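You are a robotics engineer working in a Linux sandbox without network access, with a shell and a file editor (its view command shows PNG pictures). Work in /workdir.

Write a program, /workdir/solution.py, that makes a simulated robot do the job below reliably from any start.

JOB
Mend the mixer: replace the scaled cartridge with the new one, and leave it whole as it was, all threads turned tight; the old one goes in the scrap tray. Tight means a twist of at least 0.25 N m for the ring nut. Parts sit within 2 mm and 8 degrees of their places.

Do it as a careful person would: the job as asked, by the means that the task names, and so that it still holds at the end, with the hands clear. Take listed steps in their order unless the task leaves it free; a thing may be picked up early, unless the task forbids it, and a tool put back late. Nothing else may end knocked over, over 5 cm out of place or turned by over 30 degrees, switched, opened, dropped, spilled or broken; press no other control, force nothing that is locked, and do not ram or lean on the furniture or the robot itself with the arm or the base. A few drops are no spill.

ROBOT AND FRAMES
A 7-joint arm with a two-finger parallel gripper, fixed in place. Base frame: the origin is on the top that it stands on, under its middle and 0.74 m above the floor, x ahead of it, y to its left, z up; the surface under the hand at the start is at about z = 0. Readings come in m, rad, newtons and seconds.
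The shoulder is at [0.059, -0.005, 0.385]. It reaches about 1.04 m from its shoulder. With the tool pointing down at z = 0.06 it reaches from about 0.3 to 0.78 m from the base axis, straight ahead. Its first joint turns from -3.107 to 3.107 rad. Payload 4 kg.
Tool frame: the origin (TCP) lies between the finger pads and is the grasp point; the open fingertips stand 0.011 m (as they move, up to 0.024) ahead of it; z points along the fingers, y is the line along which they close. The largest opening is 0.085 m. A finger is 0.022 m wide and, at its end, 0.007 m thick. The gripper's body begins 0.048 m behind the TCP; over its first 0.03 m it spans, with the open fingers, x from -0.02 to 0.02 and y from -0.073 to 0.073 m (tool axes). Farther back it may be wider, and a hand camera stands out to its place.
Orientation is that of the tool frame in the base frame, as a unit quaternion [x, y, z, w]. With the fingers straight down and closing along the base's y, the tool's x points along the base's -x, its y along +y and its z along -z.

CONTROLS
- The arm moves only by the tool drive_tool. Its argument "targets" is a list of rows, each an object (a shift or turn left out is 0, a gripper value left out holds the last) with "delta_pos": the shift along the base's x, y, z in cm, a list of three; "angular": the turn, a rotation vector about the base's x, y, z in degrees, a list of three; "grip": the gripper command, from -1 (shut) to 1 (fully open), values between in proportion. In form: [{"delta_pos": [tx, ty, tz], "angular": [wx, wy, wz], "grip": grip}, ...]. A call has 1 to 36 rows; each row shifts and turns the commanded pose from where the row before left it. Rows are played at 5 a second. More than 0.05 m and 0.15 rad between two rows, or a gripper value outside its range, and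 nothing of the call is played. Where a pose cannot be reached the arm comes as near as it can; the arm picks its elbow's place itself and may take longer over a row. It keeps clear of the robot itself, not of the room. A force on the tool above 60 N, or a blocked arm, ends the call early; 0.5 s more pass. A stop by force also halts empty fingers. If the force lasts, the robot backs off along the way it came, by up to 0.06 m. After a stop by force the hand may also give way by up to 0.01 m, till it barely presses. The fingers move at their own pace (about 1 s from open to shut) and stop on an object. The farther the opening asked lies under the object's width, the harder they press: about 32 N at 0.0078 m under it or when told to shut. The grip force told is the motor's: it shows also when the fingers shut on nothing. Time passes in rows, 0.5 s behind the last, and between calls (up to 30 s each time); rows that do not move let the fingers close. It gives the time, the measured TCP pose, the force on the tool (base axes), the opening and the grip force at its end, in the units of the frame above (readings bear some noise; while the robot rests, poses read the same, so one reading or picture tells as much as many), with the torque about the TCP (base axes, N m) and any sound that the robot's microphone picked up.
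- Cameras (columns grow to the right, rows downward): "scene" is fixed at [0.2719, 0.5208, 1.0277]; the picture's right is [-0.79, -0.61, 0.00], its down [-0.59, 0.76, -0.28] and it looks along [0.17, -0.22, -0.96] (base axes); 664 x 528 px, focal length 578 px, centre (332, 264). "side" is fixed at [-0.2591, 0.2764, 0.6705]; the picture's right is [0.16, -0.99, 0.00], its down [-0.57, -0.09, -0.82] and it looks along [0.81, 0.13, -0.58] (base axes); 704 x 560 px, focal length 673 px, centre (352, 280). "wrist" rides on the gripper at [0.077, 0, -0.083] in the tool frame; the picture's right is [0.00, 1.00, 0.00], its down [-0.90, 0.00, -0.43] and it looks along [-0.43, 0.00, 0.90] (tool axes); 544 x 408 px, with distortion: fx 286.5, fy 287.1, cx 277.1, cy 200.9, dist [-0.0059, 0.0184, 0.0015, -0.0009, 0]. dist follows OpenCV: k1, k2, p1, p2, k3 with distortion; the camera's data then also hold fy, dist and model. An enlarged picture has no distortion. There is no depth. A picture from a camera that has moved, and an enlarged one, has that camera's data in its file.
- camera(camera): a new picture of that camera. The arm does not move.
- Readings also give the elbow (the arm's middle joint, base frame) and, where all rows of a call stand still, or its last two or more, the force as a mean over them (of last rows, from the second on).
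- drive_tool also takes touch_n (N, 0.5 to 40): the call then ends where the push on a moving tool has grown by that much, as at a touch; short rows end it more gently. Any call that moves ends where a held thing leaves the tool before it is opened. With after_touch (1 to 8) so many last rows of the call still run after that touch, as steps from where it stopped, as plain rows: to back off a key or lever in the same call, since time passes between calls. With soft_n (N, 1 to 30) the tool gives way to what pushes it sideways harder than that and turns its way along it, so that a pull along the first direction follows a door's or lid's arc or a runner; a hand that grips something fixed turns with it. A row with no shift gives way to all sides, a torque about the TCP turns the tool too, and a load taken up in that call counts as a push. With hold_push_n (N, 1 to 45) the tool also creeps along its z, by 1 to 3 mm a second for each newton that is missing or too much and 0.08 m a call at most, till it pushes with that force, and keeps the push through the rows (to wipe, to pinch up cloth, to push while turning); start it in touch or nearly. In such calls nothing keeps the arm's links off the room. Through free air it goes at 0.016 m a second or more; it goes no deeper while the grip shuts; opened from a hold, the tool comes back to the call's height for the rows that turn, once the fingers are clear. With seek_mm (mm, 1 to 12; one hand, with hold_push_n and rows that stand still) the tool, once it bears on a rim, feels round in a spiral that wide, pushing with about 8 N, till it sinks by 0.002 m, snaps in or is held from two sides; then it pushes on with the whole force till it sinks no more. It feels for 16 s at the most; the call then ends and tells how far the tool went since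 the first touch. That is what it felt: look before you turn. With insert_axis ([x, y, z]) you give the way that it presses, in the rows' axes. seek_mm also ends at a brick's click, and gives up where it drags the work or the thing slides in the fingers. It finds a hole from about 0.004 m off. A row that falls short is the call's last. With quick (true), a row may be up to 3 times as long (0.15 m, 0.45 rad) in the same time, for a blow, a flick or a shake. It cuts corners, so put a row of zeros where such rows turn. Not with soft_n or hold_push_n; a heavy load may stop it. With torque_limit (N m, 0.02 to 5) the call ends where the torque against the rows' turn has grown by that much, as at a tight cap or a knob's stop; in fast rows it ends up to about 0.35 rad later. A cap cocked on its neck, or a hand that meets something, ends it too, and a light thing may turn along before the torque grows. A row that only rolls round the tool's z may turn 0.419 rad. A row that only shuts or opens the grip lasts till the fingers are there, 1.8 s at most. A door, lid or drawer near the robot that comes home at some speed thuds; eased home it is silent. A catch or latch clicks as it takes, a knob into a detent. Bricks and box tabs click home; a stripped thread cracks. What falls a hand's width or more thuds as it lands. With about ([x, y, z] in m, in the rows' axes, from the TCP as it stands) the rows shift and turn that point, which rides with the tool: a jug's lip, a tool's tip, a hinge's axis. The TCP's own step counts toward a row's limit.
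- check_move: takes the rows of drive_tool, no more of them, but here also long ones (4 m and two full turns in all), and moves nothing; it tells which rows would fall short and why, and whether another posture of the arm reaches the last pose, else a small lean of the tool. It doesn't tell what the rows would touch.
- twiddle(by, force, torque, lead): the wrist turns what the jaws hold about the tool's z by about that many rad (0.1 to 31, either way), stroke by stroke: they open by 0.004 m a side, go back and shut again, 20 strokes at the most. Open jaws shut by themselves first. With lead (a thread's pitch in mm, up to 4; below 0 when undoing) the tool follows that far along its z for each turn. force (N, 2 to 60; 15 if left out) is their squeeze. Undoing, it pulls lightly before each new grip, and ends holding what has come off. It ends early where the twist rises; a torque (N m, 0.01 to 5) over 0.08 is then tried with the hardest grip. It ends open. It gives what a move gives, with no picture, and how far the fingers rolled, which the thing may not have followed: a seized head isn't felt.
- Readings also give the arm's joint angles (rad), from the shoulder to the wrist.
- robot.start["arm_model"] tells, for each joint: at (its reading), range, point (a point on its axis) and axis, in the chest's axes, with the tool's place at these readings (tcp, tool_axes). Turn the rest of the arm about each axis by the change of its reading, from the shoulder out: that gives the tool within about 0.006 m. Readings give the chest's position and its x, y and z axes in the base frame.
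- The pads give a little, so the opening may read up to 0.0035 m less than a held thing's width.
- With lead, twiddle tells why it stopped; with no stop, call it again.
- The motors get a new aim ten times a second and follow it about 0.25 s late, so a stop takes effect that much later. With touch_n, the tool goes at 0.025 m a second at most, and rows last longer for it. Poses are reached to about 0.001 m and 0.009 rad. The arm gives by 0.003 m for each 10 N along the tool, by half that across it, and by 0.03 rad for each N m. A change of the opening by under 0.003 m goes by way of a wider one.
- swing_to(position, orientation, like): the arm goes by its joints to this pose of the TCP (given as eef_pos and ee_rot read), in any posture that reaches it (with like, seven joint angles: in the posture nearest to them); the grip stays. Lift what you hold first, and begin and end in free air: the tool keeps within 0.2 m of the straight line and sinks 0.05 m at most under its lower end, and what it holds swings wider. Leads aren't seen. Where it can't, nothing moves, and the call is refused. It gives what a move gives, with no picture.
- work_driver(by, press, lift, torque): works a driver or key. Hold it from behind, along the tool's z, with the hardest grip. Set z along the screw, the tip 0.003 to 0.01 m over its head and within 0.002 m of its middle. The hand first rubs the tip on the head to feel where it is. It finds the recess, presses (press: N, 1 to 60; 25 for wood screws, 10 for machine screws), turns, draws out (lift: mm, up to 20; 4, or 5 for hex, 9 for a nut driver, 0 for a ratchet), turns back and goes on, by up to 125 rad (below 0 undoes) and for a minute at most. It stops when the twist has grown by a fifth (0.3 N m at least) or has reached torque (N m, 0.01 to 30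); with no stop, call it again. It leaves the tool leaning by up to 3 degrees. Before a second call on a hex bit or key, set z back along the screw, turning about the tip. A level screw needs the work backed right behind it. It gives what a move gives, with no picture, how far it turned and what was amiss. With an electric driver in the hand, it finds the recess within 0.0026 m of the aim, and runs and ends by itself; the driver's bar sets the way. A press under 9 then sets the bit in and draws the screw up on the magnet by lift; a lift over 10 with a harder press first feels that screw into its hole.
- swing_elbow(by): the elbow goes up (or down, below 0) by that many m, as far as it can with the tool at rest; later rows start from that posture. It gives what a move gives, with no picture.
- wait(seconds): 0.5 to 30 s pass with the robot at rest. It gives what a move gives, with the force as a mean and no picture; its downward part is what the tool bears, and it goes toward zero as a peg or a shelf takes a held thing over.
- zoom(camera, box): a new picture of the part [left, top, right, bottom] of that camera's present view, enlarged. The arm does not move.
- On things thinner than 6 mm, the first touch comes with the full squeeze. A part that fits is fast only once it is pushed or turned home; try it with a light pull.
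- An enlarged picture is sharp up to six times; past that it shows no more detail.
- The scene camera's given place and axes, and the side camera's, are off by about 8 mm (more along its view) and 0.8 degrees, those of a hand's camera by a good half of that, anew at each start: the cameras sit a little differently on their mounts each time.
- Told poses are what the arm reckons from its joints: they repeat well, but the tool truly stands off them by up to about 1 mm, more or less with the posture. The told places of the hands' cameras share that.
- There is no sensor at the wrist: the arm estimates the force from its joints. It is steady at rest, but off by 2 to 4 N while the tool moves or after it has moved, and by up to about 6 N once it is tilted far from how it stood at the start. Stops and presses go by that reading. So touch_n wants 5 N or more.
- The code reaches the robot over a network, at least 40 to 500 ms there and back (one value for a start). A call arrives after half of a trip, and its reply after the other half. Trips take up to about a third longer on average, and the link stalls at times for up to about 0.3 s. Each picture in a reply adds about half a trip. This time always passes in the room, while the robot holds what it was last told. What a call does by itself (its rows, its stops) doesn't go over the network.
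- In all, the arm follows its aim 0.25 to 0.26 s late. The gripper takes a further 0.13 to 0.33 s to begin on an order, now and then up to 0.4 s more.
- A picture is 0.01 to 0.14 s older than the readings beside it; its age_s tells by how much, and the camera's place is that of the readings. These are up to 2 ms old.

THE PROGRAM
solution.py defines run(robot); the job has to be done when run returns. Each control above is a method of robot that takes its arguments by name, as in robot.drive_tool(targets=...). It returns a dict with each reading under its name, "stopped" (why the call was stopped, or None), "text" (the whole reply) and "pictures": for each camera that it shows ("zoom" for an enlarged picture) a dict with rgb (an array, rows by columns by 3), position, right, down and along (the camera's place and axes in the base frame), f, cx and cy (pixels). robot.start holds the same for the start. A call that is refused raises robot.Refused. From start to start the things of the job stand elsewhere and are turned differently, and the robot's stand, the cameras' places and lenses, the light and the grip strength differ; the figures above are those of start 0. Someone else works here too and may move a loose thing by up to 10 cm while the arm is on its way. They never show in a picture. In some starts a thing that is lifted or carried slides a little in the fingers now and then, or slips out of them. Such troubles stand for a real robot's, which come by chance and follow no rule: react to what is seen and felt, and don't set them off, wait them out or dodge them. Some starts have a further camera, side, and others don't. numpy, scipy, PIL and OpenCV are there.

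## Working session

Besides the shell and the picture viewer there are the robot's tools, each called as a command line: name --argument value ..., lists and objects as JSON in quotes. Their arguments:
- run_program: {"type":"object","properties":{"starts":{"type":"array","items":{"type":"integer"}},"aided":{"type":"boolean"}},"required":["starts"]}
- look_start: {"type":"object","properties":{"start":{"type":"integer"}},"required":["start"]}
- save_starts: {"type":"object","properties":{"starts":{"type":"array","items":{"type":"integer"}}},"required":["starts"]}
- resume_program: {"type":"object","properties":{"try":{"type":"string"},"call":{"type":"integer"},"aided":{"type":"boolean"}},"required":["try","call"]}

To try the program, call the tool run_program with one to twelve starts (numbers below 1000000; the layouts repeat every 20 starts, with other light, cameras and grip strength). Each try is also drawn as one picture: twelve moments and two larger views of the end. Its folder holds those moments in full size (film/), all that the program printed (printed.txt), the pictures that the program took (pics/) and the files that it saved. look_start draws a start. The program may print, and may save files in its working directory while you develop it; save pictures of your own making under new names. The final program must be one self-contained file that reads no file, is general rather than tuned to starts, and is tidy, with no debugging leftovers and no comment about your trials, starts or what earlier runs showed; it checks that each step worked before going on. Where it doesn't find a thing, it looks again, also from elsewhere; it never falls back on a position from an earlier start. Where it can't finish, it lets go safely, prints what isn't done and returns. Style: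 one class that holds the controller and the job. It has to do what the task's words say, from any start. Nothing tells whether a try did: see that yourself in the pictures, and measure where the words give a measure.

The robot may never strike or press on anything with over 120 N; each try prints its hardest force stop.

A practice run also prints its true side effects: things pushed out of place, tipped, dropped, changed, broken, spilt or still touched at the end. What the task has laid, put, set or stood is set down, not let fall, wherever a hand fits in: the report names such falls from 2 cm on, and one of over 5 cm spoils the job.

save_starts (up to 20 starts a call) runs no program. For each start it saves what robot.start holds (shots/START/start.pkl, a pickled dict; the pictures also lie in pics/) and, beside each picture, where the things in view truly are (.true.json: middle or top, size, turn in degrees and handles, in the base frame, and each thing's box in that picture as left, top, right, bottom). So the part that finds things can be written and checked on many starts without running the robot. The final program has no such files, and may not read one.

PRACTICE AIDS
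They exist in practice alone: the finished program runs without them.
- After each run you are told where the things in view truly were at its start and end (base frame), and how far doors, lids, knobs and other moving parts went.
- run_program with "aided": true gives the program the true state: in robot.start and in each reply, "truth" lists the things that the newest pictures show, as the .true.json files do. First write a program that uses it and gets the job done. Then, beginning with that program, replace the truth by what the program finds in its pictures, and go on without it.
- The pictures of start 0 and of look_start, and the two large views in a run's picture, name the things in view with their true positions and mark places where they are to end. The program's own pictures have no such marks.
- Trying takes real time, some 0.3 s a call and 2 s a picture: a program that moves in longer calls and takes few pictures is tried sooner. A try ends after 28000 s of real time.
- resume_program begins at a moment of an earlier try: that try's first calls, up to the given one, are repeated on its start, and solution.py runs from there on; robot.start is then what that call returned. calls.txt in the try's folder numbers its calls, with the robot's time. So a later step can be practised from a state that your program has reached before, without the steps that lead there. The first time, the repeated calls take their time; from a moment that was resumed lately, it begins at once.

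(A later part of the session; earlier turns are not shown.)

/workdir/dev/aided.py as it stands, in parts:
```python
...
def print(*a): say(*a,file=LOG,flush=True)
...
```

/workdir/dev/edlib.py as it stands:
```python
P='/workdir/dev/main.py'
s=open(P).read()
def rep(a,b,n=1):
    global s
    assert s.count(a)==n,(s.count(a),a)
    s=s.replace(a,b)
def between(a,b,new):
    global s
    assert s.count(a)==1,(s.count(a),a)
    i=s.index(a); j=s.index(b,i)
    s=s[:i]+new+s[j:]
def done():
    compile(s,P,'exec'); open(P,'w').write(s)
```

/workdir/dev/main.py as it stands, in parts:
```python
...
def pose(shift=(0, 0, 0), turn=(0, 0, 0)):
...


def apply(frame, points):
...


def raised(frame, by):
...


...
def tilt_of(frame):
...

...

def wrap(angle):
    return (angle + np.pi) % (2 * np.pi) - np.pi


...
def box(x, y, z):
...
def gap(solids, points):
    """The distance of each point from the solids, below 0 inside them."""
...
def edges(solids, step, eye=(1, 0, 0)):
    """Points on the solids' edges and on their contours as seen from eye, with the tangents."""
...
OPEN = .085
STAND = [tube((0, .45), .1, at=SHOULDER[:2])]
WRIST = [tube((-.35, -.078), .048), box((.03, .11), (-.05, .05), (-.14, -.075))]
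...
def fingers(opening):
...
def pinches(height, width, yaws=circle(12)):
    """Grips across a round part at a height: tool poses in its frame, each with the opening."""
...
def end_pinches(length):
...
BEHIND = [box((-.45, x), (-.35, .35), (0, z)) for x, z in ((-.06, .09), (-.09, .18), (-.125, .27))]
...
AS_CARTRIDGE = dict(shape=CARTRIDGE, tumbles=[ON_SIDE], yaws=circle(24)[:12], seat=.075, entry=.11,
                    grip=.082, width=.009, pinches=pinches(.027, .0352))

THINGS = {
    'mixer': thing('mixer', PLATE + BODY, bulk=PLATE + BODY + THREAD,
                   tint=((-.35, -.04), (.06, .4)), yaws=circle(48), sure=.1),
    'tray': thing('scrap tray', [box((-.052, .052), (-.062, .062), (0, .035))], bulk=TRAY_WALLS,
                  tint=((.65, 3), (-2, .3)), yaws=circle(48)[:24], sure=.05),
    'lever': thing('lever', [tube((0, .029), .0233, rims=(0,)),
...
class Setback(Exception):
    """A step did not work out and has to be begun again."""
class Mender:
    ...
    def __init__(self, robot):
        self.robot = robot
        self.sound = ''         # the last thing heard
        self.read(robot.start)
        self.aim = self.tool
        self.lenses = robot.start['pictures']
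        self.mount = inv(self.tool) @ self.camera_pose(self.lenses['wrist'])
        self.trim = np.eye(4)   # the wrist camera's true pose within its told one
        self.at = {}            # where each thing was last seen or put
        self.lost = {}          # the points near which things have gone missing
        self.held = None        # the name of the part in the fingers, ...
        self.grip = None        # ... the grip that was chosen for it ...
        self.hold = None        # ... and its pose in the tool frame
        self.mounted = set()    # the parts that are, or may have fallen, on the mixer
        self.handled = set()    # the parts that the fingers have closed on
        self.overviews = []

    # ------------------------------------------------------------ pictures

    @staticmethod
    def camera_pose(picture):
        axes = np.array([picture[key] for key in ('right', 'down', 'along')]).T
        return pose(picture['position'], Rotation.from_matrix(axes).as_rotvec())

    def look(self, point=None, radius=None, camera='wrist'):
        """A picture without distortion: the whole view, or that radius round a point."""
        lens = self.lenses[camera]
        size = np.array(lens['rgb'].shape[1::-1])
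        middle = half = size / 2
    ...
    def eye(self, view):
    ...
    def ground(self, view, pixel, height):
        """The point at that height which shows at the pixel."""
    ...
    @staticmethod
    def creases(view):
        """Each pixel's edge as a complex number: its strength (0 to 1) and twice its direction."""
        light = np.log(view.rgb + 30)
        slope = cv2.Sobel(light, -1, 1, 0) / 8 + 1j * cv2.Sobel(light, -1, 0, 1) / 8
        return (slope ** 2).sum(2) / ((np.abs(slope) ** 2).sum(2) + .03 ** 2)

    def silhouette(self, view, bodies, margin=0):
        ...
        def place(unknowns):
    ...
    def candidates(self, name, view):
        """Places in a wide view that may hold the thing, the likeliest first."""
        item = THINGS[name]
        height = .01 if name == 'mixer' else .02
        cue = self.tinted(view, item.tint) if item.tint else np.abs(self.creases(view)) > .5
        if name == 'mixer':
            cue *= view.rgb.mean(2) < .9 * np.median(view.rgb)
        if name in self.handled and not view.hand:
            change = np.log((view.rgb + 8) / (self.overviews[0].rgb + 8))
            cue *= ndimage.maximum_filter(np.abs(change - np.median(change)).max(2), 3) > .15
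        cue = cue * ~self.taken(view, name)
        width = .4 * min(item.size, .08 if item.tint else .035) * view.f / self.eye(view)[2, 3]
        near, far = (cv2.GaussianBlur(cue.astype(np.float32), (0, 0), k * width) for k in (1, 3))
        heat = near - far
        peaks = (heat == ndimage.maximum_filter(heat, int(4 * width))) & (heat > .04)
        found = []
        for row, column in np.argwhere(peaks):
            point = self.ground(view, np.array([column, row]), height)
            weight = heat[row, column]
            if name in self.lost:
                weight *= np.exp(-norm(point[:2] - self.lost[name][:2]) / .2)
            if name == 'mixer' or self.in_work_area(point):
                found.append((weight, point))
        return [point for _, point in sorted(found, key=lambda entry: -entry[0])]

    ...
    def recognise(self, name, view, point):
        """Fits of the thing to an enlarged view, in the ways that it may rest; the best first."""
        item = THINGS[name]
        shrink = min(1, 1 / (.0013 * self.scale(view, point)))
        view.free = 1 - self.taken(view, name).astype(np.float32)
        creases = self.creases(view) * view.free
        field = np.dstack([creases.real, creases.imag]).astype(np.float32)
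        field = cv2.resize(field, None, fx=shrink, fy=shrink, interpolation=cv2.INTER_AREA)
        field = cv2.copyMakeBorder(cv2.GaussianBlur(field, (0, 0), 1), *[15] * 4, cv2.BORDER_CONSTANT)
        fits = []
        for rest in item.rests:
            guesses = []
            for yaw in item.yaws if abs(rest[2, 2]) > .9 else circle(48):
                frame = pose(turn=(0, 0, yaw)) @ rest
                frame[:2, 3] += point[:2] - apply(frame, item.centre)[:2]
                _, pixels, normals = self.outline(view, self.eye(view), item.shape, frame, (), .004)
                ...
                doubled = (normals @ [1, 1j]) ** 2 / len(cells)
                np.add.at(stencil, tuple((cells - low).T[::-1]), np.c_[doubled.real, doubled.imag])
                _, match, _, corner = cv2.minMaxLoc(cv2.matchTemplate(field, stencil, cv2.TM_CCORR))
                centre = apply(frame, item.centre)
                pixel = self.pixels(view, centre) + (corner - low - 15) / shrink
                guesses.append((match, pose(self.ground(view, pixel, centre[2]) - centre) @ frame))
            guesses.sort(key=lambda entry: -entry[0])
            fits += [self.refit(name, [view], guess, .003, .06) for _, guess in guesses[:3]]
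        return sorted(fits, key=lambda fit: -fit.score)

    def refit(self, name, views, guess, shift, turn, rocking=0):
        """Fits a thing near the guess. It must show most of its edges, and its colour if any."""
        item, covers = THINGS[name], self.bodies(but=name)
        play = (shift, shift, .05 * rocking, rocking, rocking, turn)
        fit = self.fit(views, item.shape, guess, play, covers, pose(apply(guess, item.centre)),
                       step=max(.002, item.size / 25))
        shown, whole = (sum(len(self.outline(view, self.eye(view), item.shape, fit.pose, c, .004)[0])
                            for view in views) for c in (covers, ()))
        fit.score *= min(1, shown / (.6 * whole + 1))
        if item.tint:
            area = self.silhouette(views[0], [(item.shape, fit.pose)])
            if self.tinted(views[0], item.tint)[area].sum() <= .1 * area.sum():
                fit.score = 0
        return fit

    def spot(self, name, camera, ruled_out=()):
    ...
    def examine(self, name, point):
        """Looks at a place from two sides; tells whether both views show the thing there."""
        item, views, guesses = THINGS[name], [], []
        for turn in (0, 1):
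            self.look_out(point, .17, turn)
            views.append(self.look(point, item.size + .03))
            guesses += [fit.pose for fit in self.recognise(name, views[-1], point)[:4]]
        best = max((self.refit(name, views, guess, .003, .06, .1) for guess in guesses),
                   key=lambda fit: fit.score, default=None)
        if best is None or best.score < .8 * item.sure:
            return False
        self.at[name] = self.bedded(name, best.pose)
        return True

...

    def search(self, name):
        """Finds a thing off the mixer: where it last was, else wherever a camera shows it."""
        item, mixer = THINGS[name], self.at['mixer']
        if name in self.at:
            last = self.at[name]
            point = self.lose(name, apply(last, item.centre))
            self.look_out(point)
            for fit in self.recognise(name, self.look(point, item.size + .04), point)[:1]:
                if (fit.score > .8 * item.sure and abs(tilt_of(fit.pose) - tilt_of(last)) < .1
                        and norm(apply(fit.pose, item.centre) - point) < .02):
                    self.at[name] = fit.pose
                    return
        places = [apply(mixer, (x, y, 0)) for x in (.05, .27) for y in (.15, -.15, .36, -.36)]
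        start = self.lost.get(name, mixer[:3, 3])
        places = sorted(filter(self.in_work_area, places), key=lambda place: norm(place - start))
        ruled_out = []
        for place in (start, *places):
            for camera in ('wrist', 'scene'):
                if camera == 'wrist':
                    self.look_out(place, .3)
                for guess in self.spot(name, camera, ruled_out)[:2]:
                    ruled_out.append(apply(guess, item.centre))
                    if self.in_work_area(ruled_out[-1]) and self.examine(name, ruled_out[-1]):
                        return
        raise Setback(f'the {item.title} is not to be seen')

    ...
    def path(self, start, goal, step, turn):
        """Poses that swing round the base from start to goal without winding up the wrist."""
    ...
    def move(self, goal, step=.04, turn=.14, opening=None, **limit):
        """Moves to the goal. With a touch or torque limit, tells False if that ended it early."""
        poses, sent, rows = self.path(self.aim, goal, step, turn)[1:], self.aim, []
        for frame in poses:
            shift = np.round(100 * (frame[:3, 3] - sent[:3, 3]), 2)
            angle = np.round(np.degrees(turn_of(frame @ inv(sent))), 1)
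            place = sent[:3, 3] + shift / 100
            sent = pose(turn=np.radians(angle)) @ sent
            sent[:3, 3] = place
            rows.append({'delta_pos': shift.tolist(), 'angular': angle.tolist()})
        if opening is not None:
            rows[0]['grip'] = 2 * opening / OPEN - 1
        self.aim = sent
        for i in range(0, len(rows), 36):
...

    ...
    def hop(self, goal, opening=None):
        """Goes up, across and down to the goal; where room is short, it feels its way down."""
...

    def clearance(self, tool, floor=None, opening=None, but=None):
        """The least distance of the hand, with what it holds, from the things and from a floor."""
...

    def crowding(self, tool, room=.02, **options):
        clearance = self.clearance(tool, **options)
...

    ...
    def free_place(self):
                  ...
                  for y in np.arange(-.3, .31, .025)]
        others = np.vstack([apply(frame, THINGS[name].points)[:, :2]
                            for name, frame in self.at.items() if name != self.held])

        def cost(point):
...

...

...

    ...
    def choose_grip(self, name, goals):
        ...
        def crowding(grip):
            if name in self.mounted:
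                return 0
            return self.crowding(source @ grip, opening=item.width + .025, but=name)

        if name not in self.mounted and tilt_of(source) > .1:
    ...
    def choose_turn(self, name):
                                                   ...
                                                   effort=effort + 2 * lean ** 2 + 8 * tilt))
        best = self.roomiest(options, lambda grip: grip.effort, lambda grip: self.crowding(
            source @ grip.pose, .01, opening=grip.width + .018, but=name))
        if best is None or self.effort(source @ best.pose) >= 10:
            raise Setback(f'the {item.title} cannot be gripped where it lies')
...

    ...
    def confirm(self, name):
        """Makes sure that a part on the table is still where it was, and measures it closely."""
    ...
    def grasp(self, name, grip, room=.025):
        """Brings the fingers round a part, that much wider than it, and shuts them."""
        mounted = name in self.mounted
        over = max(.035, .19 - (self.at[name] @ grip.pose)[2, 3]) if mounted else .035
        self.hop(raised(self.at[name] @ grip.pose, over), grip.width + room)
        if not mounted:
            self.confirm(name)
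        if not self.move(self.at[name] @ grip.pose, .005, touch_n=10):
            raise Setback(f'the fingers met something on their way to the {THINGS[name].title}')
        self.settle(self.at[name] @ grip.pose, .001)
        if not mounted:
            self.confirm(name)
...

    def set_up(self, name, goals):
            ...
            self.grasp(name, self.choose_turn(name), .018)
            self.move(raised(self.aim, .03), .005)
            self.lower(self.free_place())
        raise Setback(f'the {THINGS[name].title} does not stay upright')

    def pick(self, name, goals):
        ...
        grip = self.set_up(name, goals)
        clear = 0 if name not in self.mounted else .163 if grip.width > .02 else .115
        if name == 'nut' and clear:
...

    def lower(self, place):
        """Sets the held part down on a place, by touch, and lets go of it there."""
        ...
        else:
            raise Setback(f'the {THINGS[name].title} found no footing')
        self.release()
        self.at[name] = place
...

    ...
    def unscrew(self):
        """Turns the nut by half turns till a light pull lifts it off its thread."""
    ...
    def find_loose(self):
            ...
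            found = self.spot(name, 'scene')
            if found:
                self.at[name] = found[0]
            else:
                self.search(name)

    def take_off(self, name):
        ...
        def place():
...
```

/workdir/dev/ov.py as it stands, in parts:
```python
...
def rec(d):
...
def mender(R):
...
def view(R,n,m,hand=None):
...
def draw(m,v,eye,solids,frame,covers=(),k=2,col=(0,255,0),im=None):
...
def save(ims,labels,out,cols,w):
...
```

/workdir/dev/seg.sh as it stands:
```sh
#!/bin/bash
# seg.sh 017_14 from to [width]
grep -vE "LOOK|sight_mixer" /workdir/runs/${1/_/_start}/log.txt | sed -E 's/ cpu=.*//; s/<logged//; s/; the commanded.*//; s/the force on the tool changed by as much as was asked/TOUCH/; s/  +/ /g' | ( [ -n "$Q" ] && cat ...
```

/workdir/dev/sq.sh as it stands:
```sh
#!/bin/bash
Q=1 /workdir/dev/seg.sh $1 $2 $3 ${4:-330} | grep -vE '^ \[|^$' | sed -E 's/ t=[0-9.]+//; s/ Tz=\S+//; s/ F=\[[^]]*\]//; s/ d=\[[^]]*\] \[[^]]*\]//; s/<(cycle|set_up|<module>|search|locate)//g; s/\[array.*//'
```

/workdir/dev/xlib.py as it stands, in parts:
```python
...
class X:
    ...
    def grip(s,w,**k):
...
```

View /workdir/runs/019_start2/film.png

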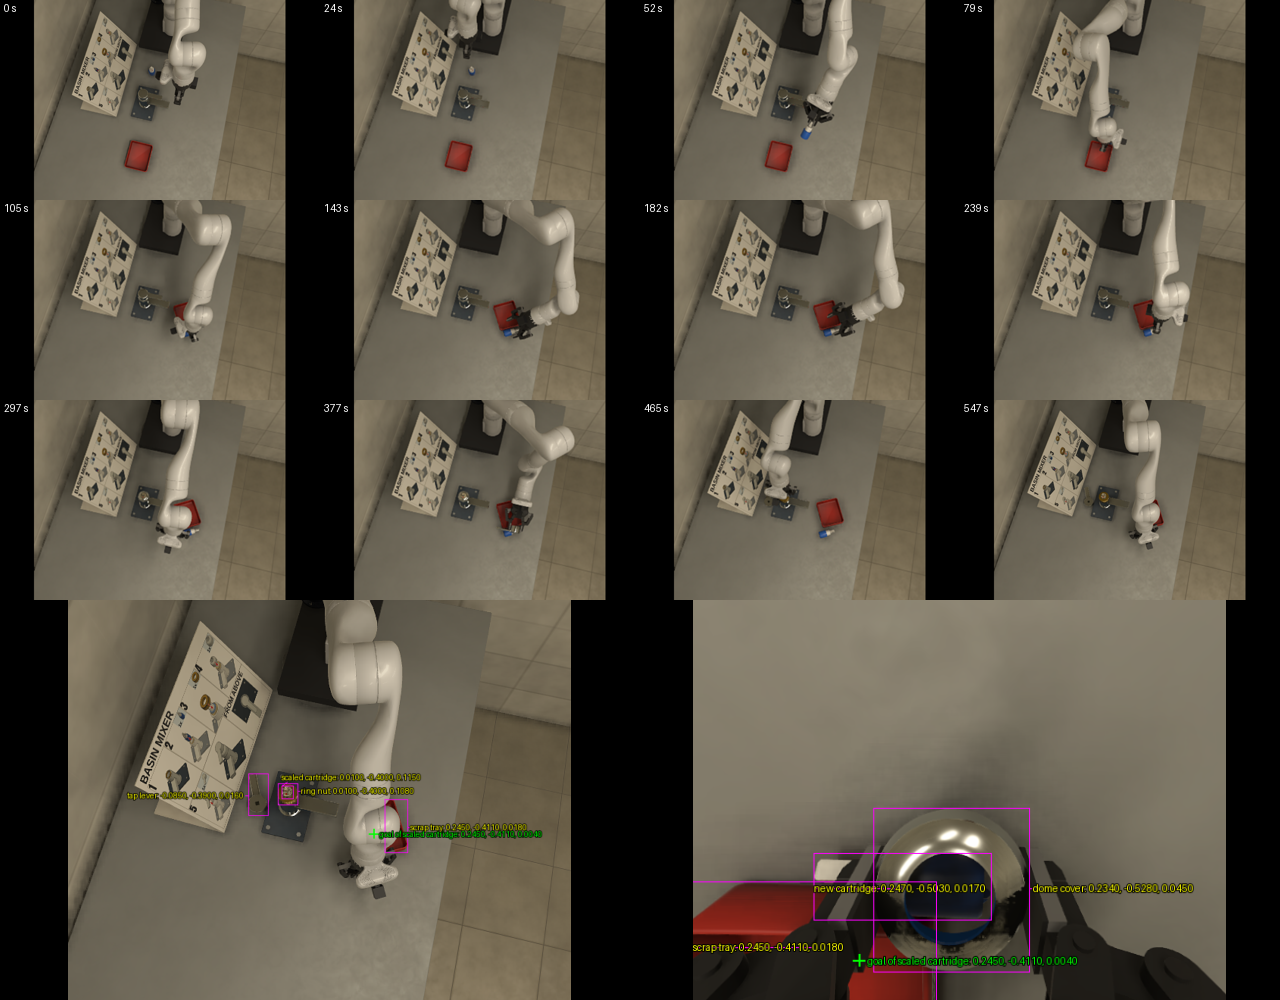

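```bash
cd /workdir; dev/sq.sh 019_1 234 252 | grep -v "FIT" | cut -c1-250; echo; dev/sq.sh 019_1 299 320 | sed -E 's/ q=\[[^]]*\]//' | cut -c1-160; echo; dev/sq.sh 019_1 431 480 | grep -E "FIT|EXAM|TURN|SETB" | cut -c1-150 | head -30; grep -E "^(42|51|58) " runs/019_start1/log.txt | cut -c1-60; grep -E "^(40|50|56) " runs/019_start1/log.txt | cut -c1-60
```

```text
234 drop p=[0.4772 0.1767 0.1846] psi=60.3 lean=-1.6 w=0.0799 q=[ 0.23 0.65 -0.27 1.76 0.25 0.79 0.43] 
DROPPED lever 234
STEP set_up lever
235 hop<look_out p=[0.4774 0.1765 0.3008] psi=60.4 lean=-0.1 w=0.0799 q=[ 0.18 0.47 -0.32 1.64 0.17 1.07 0.5 ] 
242 hop<look_out<examine p=[0.5439 0.2032 0.1701] psi=60.4 lean=-0.2 w=0.0799 q=[ 0.24 0.79 -0.26 1.52 0.24 0.87 0.46] 
244 hop<look_out<examine p=[0.5442 0.2029 0.1699] psi=0.3 lean=0.0 w=0.0799 q=[ 0.4 0.76 0.02 1.54 -0.02 0.84 -0.37] 
EXAMINE lever [0.5438 0.203 0.0155] True true [0.544, 0.205, 0.016] 0
TURN lever 6->0 w=0.047 lean=4 effort=1.1 clear=0.0631
246 hop<grasp p=[0.5726 0.1962 0.1295] psi=-15.2 lean=4.3 w=0.0651 q=[ 0.48 0.85 0.13 1.53 -0.06 0.72 -0.61] 
247 hop<grasp p=[0.5725 0.1962 0.1099] psi=-15.2 lean=4.4 w=0.0651 q=[ 0.48 0.88 0.13 1.54 -0.06 0.68 -0.61] 
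248 hop<grasp p=[0.5724 0.1959 0.0589] psi=-15.2 lean=4.4 w=0.0651 q=[ 0.47 0.97 0.12 1.54 -0.07 0.58 -0.61] 
250 grasp p=[0.574 0.1973 0.027 ] psi=-15.1 lean=7.1 w=0.0651 q=[ 0.49 1.02 0.13 1.58 -0.07 0.45 -0.63] 
252 set_fingers<take_hold<grasp p=[0.5741 0.1972 0.0275] psi=-15.1 lean=7.1 w=0.0467 q=[ 0.49 1.02 0.13 1.58 -0.07 0.45 -0.63] 

299 drop p=[0.3839 0.0773 0.186 ] psi=-45.7 lean=-3.3 w=0.0805 
DROPPED dome 299
STEP set_up dome
300 hop<look_out p=[0.3844 0.0781 0.3002] psi=-45.6 lean=-0.0 w=0.0805 
 FIT 302 recognise<spot ['dome'] score=0.182 at=[0.4154 0.0408 0.032 ] err=[-1.6 -0.2 0. ] yaw=166 tilt=180.0/180
 FIT 303 recognise<spot ['dome'] score=0.056 at=[0.5036 0.1711 0.0261] err=[ 88.9 114.2 10.1] yaw=174 tilt=90.0/180
 FIT 304 recognise<spot ['dome'] score=0.062 at=[0.5202 0.1711 0.0261] err=[ 99.9 114.5 10.1] yaw=154 tilt=90.0/180
 FIT 305 recognise<spot ['dome'] score=0.127 at=[ 0.2874 -0.1848 0.0261] err=[-130.6 -241.7 10.1] yaw=163 tilt=90.0/180
 FIT 306 recognise<spot ['dome'] score=0.071 at=[ 0.2149 -0.1393 0.0261] err=[-207.3 -195.4 10.1] yaw=147 tilt=90.0/180
307 hop<look_out<examine p=[0.4159 0.0412 0.1694] psi=-45.7 lean=-0.2 w=0.0805 
 FIT 308 recognise<examine<examine ['dome'] score=0.232 at=[0.4153 0.0417 0.032 ] err=[-1.7 0.7 -0. ] yaw=166 tilt=180.0/180
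309 hop<look_out<examine p=[0.4159 0.0411 0.2304] psi=14.4 lean=-0.0 w=0.0805 
 FIT 310 recognise<examine<examine ['dome'] score=0.188 at=[0.4151 0.0412 0.032 ] err=[-1.9 0.2 0. ] yaw=166 tilt=180.0/180
 FIT 308 examine<examine ['dome'] score=0.214 at=[ 0.4131 0.043 -0.0273] err=[ -2.1 1.1 -27.4] yaw=166 tilt=7.2/180
EXAMINE dome [0.4154 0.0408 0.016 ] True true [0.417, 0.041, 0.016] 180
TURN dome 180->90 w=0.0524 lean=60 effort=18.2 clear=0.0063
311 swing<hop<grasp p=[0.4127 0.0601 0.1446] psi=-80.4 lean=59.7 w=0.0805 
312 hop<grasp p=[0.4131 0.0601 0.1448] psi=-80.4 lean=60.0 w=0.0705 
313 hop<grasp p=[0.413 0.0599 0.1047] psi=-80.4 lean=60.2 w=0.0705 
314 hop<grasp p=[0.4134 0.0596 0.0872] psi=-80.5 lean=60.3 w=0.0705 stopped in row 6: TOUCH
SETBACK the hand met something on its way down
315 set_fingers<let_go p=[0.4128 0.0598 0.0877] psi=-80.4 lean=59.9 w=0.0705 
316 let_go p=[0.413 0.0595 0.2004] psi=-80.4 lean=59.7 w=0.0705 
STEP set_up dome
317 swing<hop<look_out p=[0.4155 0.0412 0.2097] psi=-50.6 lean=0.0 w=0.0705 
 FIT 318 recognise ['dome'] score=0.215 at=[0.4152 0.0416 0.032 ] err=[-1.8 0.6 0. ] yaw=166 tilt=180.0/180
TURN dome 180->90 w=0.0524 lean=60 effort=17.9 clear=0.0064
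319 swing<hop<grasp p=[0.4069 0.0562 0.1752] psi=-59.8 lean=59.8 w=0.0705 
320 hop<grasp p=[0.407 0.0562 0.1752] psi=-60.0 lean=59.7 w=0.0705 

 FIT 434 recognise<spot ['nut'] score=0.242 at=[0.3401 0.1624 0.0174] err=[-0.9 -0.6 -0.3] yaw=-52 tilt=180.0/180
 FIT 436 recognise<examine<examine ['nut'] score=0.222 at=[0.3398 0.1619 0.0174] err=[-1.2 -1.1 -0.3] yaw=-52 tilt=180.0/180
 FIT 438 recognise<examine<examine ['nut'] score=0.218 at=[0.3393 0.1627 0.0174] err=[-1.7 -0.3 -0.3] yaw=-52 tilt=180.0/180
 FIT 436 examine<examine ['nut'] score=0.229 at=[0.34 0.1628 0.02 ] err=[-1. -0.2 2.3] yaw=-52 tilt=179.9/180
EXAMINE nut [0.3401 0.1624 0.0087] True true [0.341, 0.163, 0.009] 180
TURN nut 180->90 w=0.0465 lean=-40 effort=17.7 clear=0.0207
 FIT 443 confirm<grasp ['nut'] score=0.244 at=[0.3404 0.1636 0.0189] err=[-0.7 0.5 1.2] yaw=-52 tilt=179.3/180
 FIT 445 confirm<grasp ['nut'] score=0.268 at=[0.3401 0.1632 0.0192] err=[-0.8 0.3 1.5] yaw=-52 tilt=179.3/180
 FIT 452 check_hold<lower ['nut'] score=0.241 at=[0.3156 0.2405 0.0679] err=[ 0.1 -1.1 -0.3] yaw=-89 tilt=90.9/91
 FIT 459 recognise ['nut'] score=0.090 at=[ 0.3083 0.2399 -0. ] err=[ 0.3 -6.1 -14.3] yaw=-150 tilt=0.0/90
 FIT 462 recognise<spot ['nut'] score=0.096 at=[0.3274 0.2503 0.0233] err=[14.4 -2.8 0.3] yaw=175 tilt=90.0/90
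 FIT 464 recognise<spot ['nut'] score=0.107 at=[0.3204 0.2563 0.0233] err=[21.1 10.1 0.3] yaw=-61 tilt=90.0/90
 FIT 467 recognise<spot ['nut'] score=0.108 at=[0.3286 0.2475 0.0233] err=[15.8 -5.7 0.3] yaw=177 tilt=90.0/90
 FIT 469 recognise<examine<examine ['nut'] score=0.089 at=[0.3205 0.2345 0.0233] err=[16.6 -3.8 0.3] yaw=2 tilt=90.0/90
 FIT 471 recognise<examine<examine ['nut'] score=0.103 at=[0.2933 0.2452 0.0233] err=[-10.2 6.6 0.3] yaw=-2 tilt=90.0/90
 FIT 469 examine<examine ['nut'] score=0.115 at=[0.3208 0.2363 0.0293] err=[17.1 -2.3 4.4] yaw=0 tilt=102.4/90
EXAMINE nut [0.3238 0.2403 0.0233] False true [0.308, 0.246, 0.023] 90
42 swing<hop<grasp t=89.7 p=[0.5354 0.2241 0.1295] psi=124.5
51 swing<hop<look_out t=107.6 p=[0.5321 0.2265 0.3005] psi=9
58 swing<hop<grasp t=123.6 p=[0.5341 0.2239 0.1296] psi=124.
40 hop<look_out<examine t=81.3 p=[0.5321 0.2291 0.1701] psi=
50 let_go<cycle<<module> t=104.1 p=[0.5354 0.223  0.1994] ps
56 hop<look_out<examine t=116.0 p=[0.5313 0.2281 0.1697] psi
```

```bash
cd /workdir; OMP_NUM_THREADS=1 python3 dev/ov.py pics/o.png 3 560 019_1:459 019_1:469 019_1:471 019_1:452 019_1:310 019_1:48; dev/sq.sh 019_1 452 459 | cut -c1-200;  dev/sq.sh 019_1 253 266 | cut -c1-280 | grep -v FIT; python3 - <<'E'
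import sys; sys.path.insert(0,'/workdir/dev')
from ov import *
R=rec('019_1'); print(R['calls'][313][2]['text'][:600])
E
```

```text
 FIT 452 check_hold<lower ['nut'] score=0.241 at=[0.3156 0.2405 0.0679] err=[ 0.1 -1.1 -0.3] yaw=-89 tilt=90.9/91
453 lower p=[0.3246 0.2357 0.0408] psi=150.0 lean=48.9 w=0.0467 q=[ 0.15 1.19 -0.15 1.66 -0.49 1.02 2.78] 
454 lower p=[0.325 0.2355 0.029 ] psi=149.9 lean=49.2 w=0.0464 q=[ 0.14 1.22 -0.16 1.64 -0.49 1.01 2.79] stopped in row 9: TOUCH
455 set_fingers<release<lower p=[0.325 0.2355 0.029 ] psi=150.0 lean=49.2 w=0.0689 q=[ 0.14 1.22 -0.16 1.64 -0.49 1.01 2.79] 
456 lower p=[0.358 0.2163 0.0617] psi=149.9 lean=49.2 w=0.0689 q=[ 0.1 1.17 -0.14 1.57 -0.44 1.13 2.76] 
457 hop<look_out p=[0.3569 0.2166 0.1298] psi=150.1 lean=49.0 w=0.0689 q=[ 0.11 1.02 -0.14 1.62 -0.45 1.22 2.71] 
458 swing<hop<look_out p=[0.3086 0.245 0.2104] psi=90.0 lean=0.2 w=0.0689 q=[ 0.76 0.39 -0.02 2.11 0.01 0.63 0.79] 
 FIT 459 recognise ['nut'] score=0.090 at=[ 0.3083 0.2399 -0. ] err=[ 0.3 -6.1 -14.3] yaw=-150 tilt=0.0/90
253 set_up p=[0.5737 0.1968 0.0576] psi=-15.1 lean=7.2 w=0.0467 q=[ 0.49 0.96 0.14 1.59 -0.07 0.5 -0.63] 
254 hop<lower p=[0.5733 0.1971 0.1297] psi=-15.1 lean=7.1 w=0.0467 q=[ 0.5 0.83 0.16 1.58 -0.05 0.64 -0.63] 
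255 hop<lower p=[0.5751 0.1598 0.1305] psi=0.5 lean=9.5 w=0.0467 q=[ 0.37 0.78 0.06 1.7 0.04 0.51 -0.35] 
256 hop<lower p=[0.5747 0.1599 0.1205] psi=0.5 lean=9.5 w=0.0467 q=[ 0.37 0.8 0.06 1.7 0.04 0.49 -0.35] 
257 hop<lower p=[0.5748 0.1598 0.0706] psi=0.5 lean=9.4 w=0.0467 q=[ 0.37 0.9 0.06 1.7 0.03 0.39 -0.36] 
259 lower p=[0.5766 0.1596 0.0395] psi=-2.5 lean=4.5 w=0.0467 q=[ 0.34 0.99 0.04 1.6 0. 0.48 -0.36] 
260 lower p=[0.5772 0.1597 0.0285] psi=-2.4 lean=4.6 w=0.0467 q=[ 0.34 1.01 0.04 1.59 0. 0.46 -0.36] stopped in row 9: TOUCH
261 set_fingers<release<lower p=[0.5769 0.1595 0.0283] psi=-2.4 lean=4.6 w=0.0691 q=[ 0.34 1.01 0.04 1.59 0. 0.46 -0.36] 
262 lower p=[0.5723 0.1605 0.0782] psi=-2.4 lean=4.6 w=0.0691 q=[ 0.34 0.91 0.04 1.62 0. 0.54 -0.36] 
263 hop<look_out p=[0.573 0.1602 0.1305] psi=-2.4 lean=4.7 w=0.0691 q=[ 0.34 0.81 0.04 1.6 0. 0.65 -0.36] 
264 hop<look_out p=[0.5425 0.1596 0.2104] psi=-2.5 lean=0.2 w=0.0691 q=[ 0.33 0.67 0.02 1.57 -0.01 0.9 -0.35] 
RECOVERED lever True calls 234-265 tilt now 0
STEP take_off dome
266 hop<inspect p=[ 0.4475 -0.0396 0.2002] psi=-0.1 lean=-0.0 w=0.0691 q=[-0.11 0.48 -0.01 1.99 -0. 0.66 0.11] 
t: 671.5
eef_pos: [0.4134, 0.0596, 0.0872]
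ee_rot: [0.659, -0.56, 0.385, 0.322]
contact_force: [-0.7, 1.1, 4.2]
ft_torque: [0.63, -0.09, -0.08]
gripper_width: 0.0705
finger_force: 0.7
joint angles: [0.801, 1.169, -0.012, 1.78, -2.276, -1.182, 0.15]
elbow: [0.333, 0.2751, 0.5489]
joints allow a turn about the tool's z of: [3.84, -3.142]
chest position: [0.0, -0.0, 0.3848]
chest axes: [[1.0, 0.0, 0.0], [0.0, 1.0, 0.0], [0.0, 0.0, 1.0]]
stopped in row 6: the force on the tool changed by as much as was asked; the commanded pose now lies on the row's line, as far along as the tool got
```

View /workdir/pics/o.png

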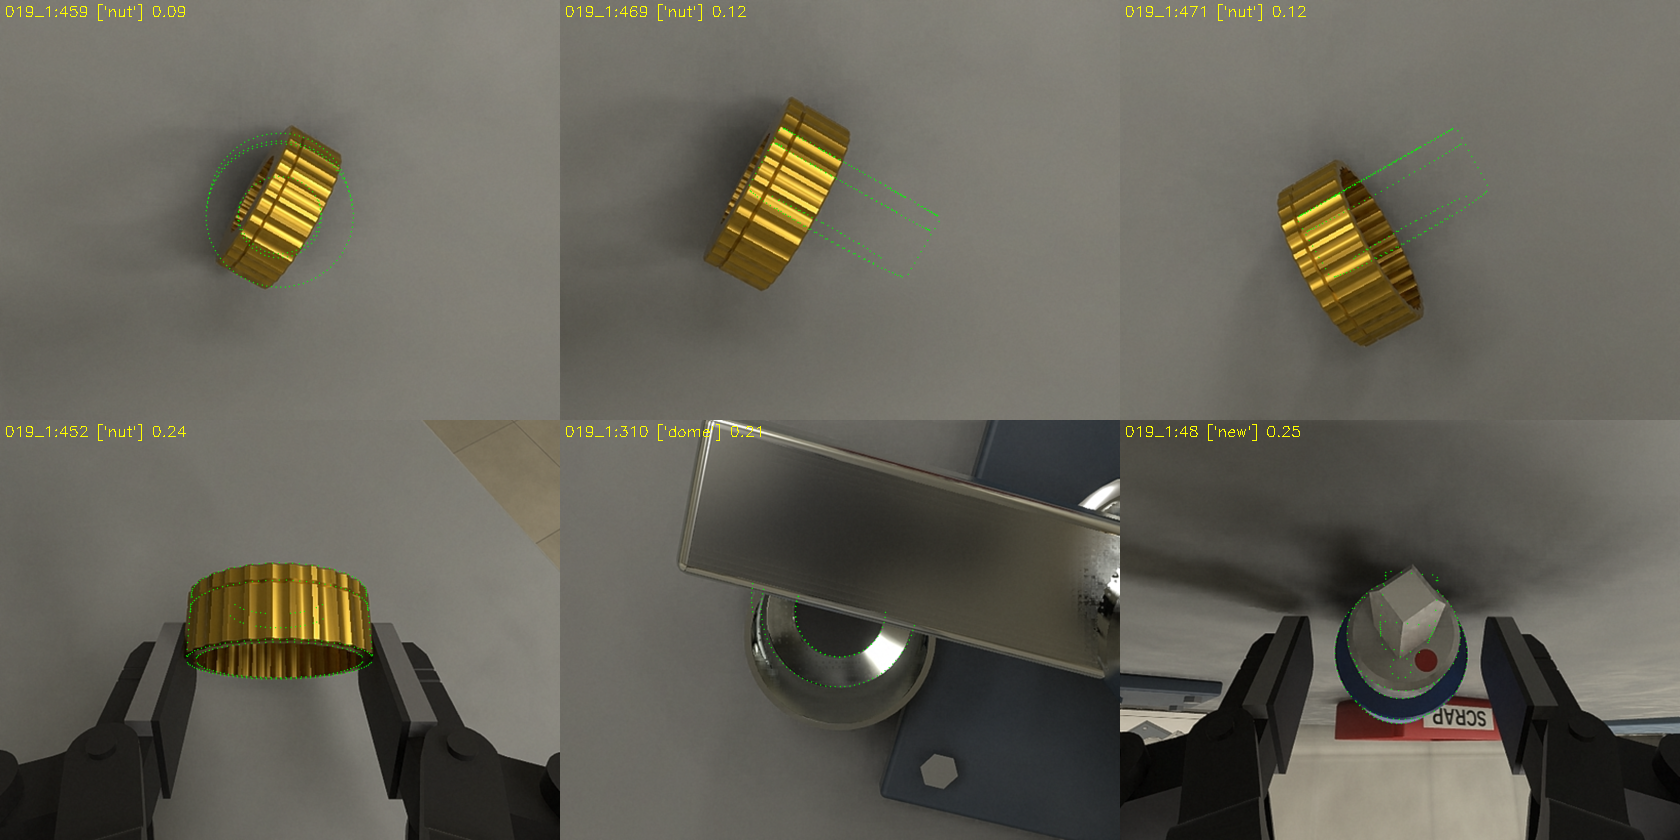

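```bash
cd /workdir; cat > /tmp/ed.py <<'E'
import sys; sys.path.insert(0,'/workdir/dev')
from edlib import *
rep('''    def creases(view):
        """Each pixel's edge as a complex number: its strength (0 to 1) and twice its direction."""
        light = np.log(view.rgb + 30)
        slope = cv2.Sobel(light, -1, 1, 0) / 8 + 1j * cv2.Sobel(light, -1, 0, 1) / 8
''','''    def creases(image):
        """Each pixel's edge as a complex number: its strength (0 to 1) and twice its direction."""
        light = np.log(image + 30)
        slope = np.atleast_3d(cv2.Sobel(light, -1, 1, 0) + 1j * cv2.Sobel(light, -1, 0, 1)) / 8
''')
rep("np.abs(self.creases(view)) > .5","np.abs(self.creases(view.rgb)) > .5")
rep('''        creases = self.creases(view) * view.free
        field = np.dstack([creases.real, creases.imag]).astype(np.float32)
''','''        creases = self.creases(view.rgb)
        if item.tint:
            tinted = self.tinted(view, item.tint)
            creases += self.creases(20 * cv2.GaussianBlur(tinted, (0, 0), 1.5))
        field = (np.dstack([creases.real, creases.imag]) * view.free[..., None]).astype(np.float32)
''')
rep('''        return sorted(fits, key=lambda fit: -fit.score)

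    def refit''','''        if item.tint:
            areas = [self.silhouette(view, [(item.shape, fit.pose)]) for fit in fits]
            fits = [fit for fit, area in zip(fits, areas) if tinted[area].sum() > .1 * area.sum()]
        return sorted(fits, key=lambda fit: -fit.score)

    def refit''')
rep('''"""Fits a thing near the guess. It must show most of its edges, and its colour if any."""''','''"""Fits a thing near the guess; the fit counts less where known things hide much of it."""''')
rep('''        if item.tint:
            area = self.silhouette(views[0], [(item.shape, fit.pose)])
            if self.tinted(views[0], item.tint)[area].sum() <= .1 * area.sum():
                fit.score = 0
''','')
between('''        best = max((self.refit(name, views, guess, .003, .06, .1)''','''    def search(self''','''        best, most = None, .8 * item.sure
        for guess, (rocking, weight) in product(guesses, ((0, 1), (.1, .8))):
            fit = self.refit(name, views, guess, .003, .06, rocking)
            lowest = apply(fit.pose, item.points)[:, 2].min()
            if fit.score * weight > most and lowest > -.005:
                best, most = raised(fit.pose, -lowest * (lowest < .005)), fit.score * weight
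        if best is not None:
            self.at[name] = best
        return best is not None

''')
between('''            for fit in self.recognise(name, self.look(point, item.size + .04), point)[:1]:''','''        places = [apply(mixer, (x, y, 0)) for x in (.05''','''            view = self.look(point, item.size + .04)
            fit = max([*self.recognise(name, view, point), self.refit(name, [view], last, .003, .06)],
                      key=lambda fit: fit.score)
            if (fit.score > .8 * item.sure and abs(tilt_of(fit.pose) - tilt_of(last)) < item.sway + .1
                    and norm(apply(fit.pose, item.centre) - point) < .025):
                self.at[name] = fit.pose
                return
''')
rep("rows[0]['grip'] = 2 * opening / OPEN - 1","rows[0]['grip'] = min(1, 2 * opening / OPEN - 1)")
rep("pinches=pinches(.027, .0352))","pinches=pinches(.027, .0352) + end_pinches(.076))")
between('''    def clearance(self''','''    def crowding(self''','''    def clearance(self, tool, floor=None, opening=None, but=None, load=None):
        """The least distance of the hand, with what it holds, from the things and from a floor."""
        half = min(OPEN, self.width if opening is None else opening) / 2
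        hand = [*fingers(2 * half), *WRIST, box((-.011, .011), (-half, half), (-.048, .01))]
        load = apply(self.hold, THINGS[self.held].points) if self.held else load
        points = edges(hand, .015)[0]
        points = apply(tool, points if load is None else np.vstack([points, load]))
        bodies = self.bodies(but=self.held or but) + [(BEHIND, self.at['mixer']), (STAND, pose())]
        gaps = [gap(solids, apply(inv(frame), points)).min() for solids, frame in bodies]
        gaps += [gap(hand, apply(inv(tool) @ frame, THINGS[name].points)).min()
                 for name, frame in self.at.items() if name not in (self.held, but)]
        return min(gaps) if floor is None else min(*gaps, points[:, 2].min() - floor)

''')
rep('''    @staticmethod
    def roomiest(''','''    def hindrance(self, name, grip, opening):
        """The crowding of a grip on a loose part, and of the way out with the part in hand."""
        tool = self.at[name] @ grip
        crowding = self.crowding(tool, .012, opening=opening, but=name)
        load = apply(inv(grip), THINGS[name].points)
        for up in (0, .025, .05):
            if crowding < 10:
                crowding += self.crowding(raised(backed(tool), up), .004, opening=opening, but=name,
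                                          load=load)
        return crowding

    @staticmethod
    def roomiest(''')
rep('''def wrap(angle):''','''def backed(tool):
    """The tool, drawn back along its fingers till it is clear of what they were round."""
    return tool @ pose((0, 0, .035 / min(tool[2, 2], -.55)))


def wrap(angle):''')
rep('''            if name in self.mounted:
                return 0
            return self.crowding(source @ grip, opening=item.width + .025, but=name)
''','''            return 0 if name in self.mounted else self.hindrance(name, grip, item.width + .025)
''')
rep('''        best = self.roomiest(options, lambda grip: grip.effort, lambda grip: self.crowding(
            source @ grip.pose, .01, opening=grip.width + .018, but=name))
''','''        best = self.roomiest(options, lambda grip: grip.effort,
                             lambda grip: self.hindrance(name, grip.pose, grip.width + .018))
''')
between('''        mounted = name in self.mounted
        over = max(.035''','''        if not mounted:
            self.confirm(name)
        if not self.move(self.at[name] @ grip.pose''','''        mounted, tool = name in self.mounted, self.at[name] @ grip.pose
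        self.hop(raised(tool, max(.035, .19 - tool[2, 3])) if mounted else backed(tool),
                 grip.width + room)
''')
rep('''            self.move(raised(self.aim, .03), .005)
            self.lower''','''            self.move(backed(self.aim), .005)
            self.lower''')
between('''        clear = 0 if name not in self.mounted''','''    def lower(self''','''        mounted = name in self.mounted
        if mounted and name == 'nut':
            self.unscrew()
        else:
            self.grasp(name, grip)
        clear = (.115 if name in ('old', 'new') else .163) - (self.tool @ self.hold)[2, 3]
        self.move(raised(self.aim, max(.03, clear)) if mounted else backed(self.aim), .005)

''')
rep('''        else:
            raise Setback(f'the {THINGS[name].title} found no footing')''','''        else:
            self.shunned.append(place[:3, 3])
            raise Setback(f'the {THINGS[name].title} found no footing')''')
rep('''        self.held = None        # the name of the part in the fingers, ...''','''        self.shunned = []       # points on the table where something unseen was in the way
        self.held = None        # the name of the part in the fingers, ...''')
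rep('''        others = np.vstack([apply(frame, THINGS[name].points)[:, :2]
                            for name, frame in self.at.items() if name != self.held])
''','''        others = [apply(frame, THINGS[name].points) for name, frame in self.at.items()
                  if name != self.held]
        others += self.shunned + [self.lost[name] for name in self.lost if name not in self.at]
        others = np.vstack(others)[:, :2]
''')
rep('''            if found:
                self.at[name] = found[0]
            else:
                self.search(name)
''','''            if found:
                self.at[name] = found[0]
            if name == 'tray' or not found:
                self.search(name)
''')
done()
E
python3 /tmp/ed.py; cat > dev/t_rec.py <<'E'
"""t_rec.py run:view:name ...  re-run recognise on a recorded view, compare with truth"""
import sys,time; sys.path.insert(0,'/workdir/dev')
from ov import *
np.set_printoptions(precision=3,suppress=True,linewidth=200)
TN={'lever':'tap lever','dome':'dome cover','nut':'ring nut','old':'scaled cartridge','new':'new cartridge','tray':'scrap tray'}
ims=[];L=[]
for a in sys.argv[1:]:
    d,n,name=a.split(':'); n=int(n); R=rec(d); m=mender(R)
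    F=[f for f in R['fits'] if 'triangulate' in f['who']][-1]
    m.trim=inv(view(R,F['views'][0],m).told)@F['eyes'][0]; m.at['mixer']=F['pose']
    v=view(R,n,m); pt=m.ground(v,np.array(v.rgb.shape[1::-1])/2,.02)
    tr=[t for t in R['calls'][n-1][2].get('truth',[]) if t['name']==TN[name]]
    t=time.process_time(); fits=m.recognise(name,v,pt)
    print(a,'cpu %.1f'%(time.process_time()-t),'true tilt',tr and tr[0].get('tilt'),[(round(float(f.score),2),round(np.degrees(tilt_of(f.pose))),tr and round(1000*norm(apply(f.pose,THINGS[name].centre)-tr[0]['centre']))) for f in fits[:5]])
    if fits: ims.append(draw(m,v,m.eye(v),THINGS[name].shape,fits[0].pose)); L.append(a)
save(ims,L,'/workdir/pics/o.png',4,420)
E
OMP_NUM_THREADS=1 python3 dev/t_rec.py 019_1:459:nut 019_1:469:nut 019_1:471:nut 019_1:434:nut 019_1:37:new 019_1:55:new 017_15:169:new 017_14:109:nut 017_14:110:nut 017_14:121:nut 018_1:236:lever 018_1:256:lever 018_1:222:lever 019_2:17:tray
```

```text
019_1:459:nut cpu 0.6 true tilt 90 [(0.25, 90, 2), (0.09, 90, 18), (0.09, 0, 16), (0.08, 90, 14), (0.08, 180, 15)]
019_1:469:nut cpu 0.5 true tilt 90 [(0.09, 90, 15), (0.09, 90, 14), (0.08, 0, 16), (0.08, 90, 19), (0.08, 180, 15)]
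019_1:471:nut cpu 0.5 true tilt 90 [(0.11, 90, 16), (0.1, 90, 14), (0.1, 90, 15), (0.08, 0, 24), (0.08, 180, 20)]
019_1:434:nut cpu 0.5 true tilt 180 [(0.24, 180, 1), (0.16, 0, 1), (0.06, 90, 33)]
019_1:37:new cpu 0.7 true tilt 88 [(0.2, 90, 1), (0.2, 90, 1), (0.15, 90, 25), (0.08, 0, 29), (0.08, 0, 29)]
019_1:55:new cpu 0.7 true tilt 88 [(0.2, 90, 3), (0.19, 90, 3), (0.1, 90, 30), (0.07, 0, 26), (0.07, 0, 26)]
017_15:169:new cpu 0.7 true tilt 90 [(0.3, 90, 1), (0.29, 90, 1), (0.29, 90, 1), (0.07, 0, 48), (0.07, 0, 46)]
017_14:109:nut cpu 0.5 true tilt 180 [(0.2, 180, 2), (0.13, 0, 6), (0.09, 90, 16), (0.09, 90, 16), (0.09, 90, 16)]
017_14:110:nut cpu 0.5 true tilt [] []
017_14:121:nut cpu 0.5 true tilt [] []
018_1:236:lever cpu 1.6 true tilt 90 [(0.11, 90, 285), (0.1, 18, 288), (0.09, 90, 273), (0.09, 90, 308), (0.09, 180, 291)]
018_1:256:lever cpu 1.5 true tilt 90 [(0.08, 90, 409), (0.08, 90, 390), (0.08, 180, 407), (0.07, 18, 401), (0.07, 0, 402)]
018_1:222:lever cpu 1.7 true tilt 90 [(0.15, 90, 2), (0.14, 90, 2), (0.14, 90, 2), (0.14, 0, 5), (0.14, 180, 4)]
019_2:17:tray cpu 0.4 true tilt 0 [(0.18, 0, 13), (0.17, 0, 13), (0.16, 0, 8)]
```

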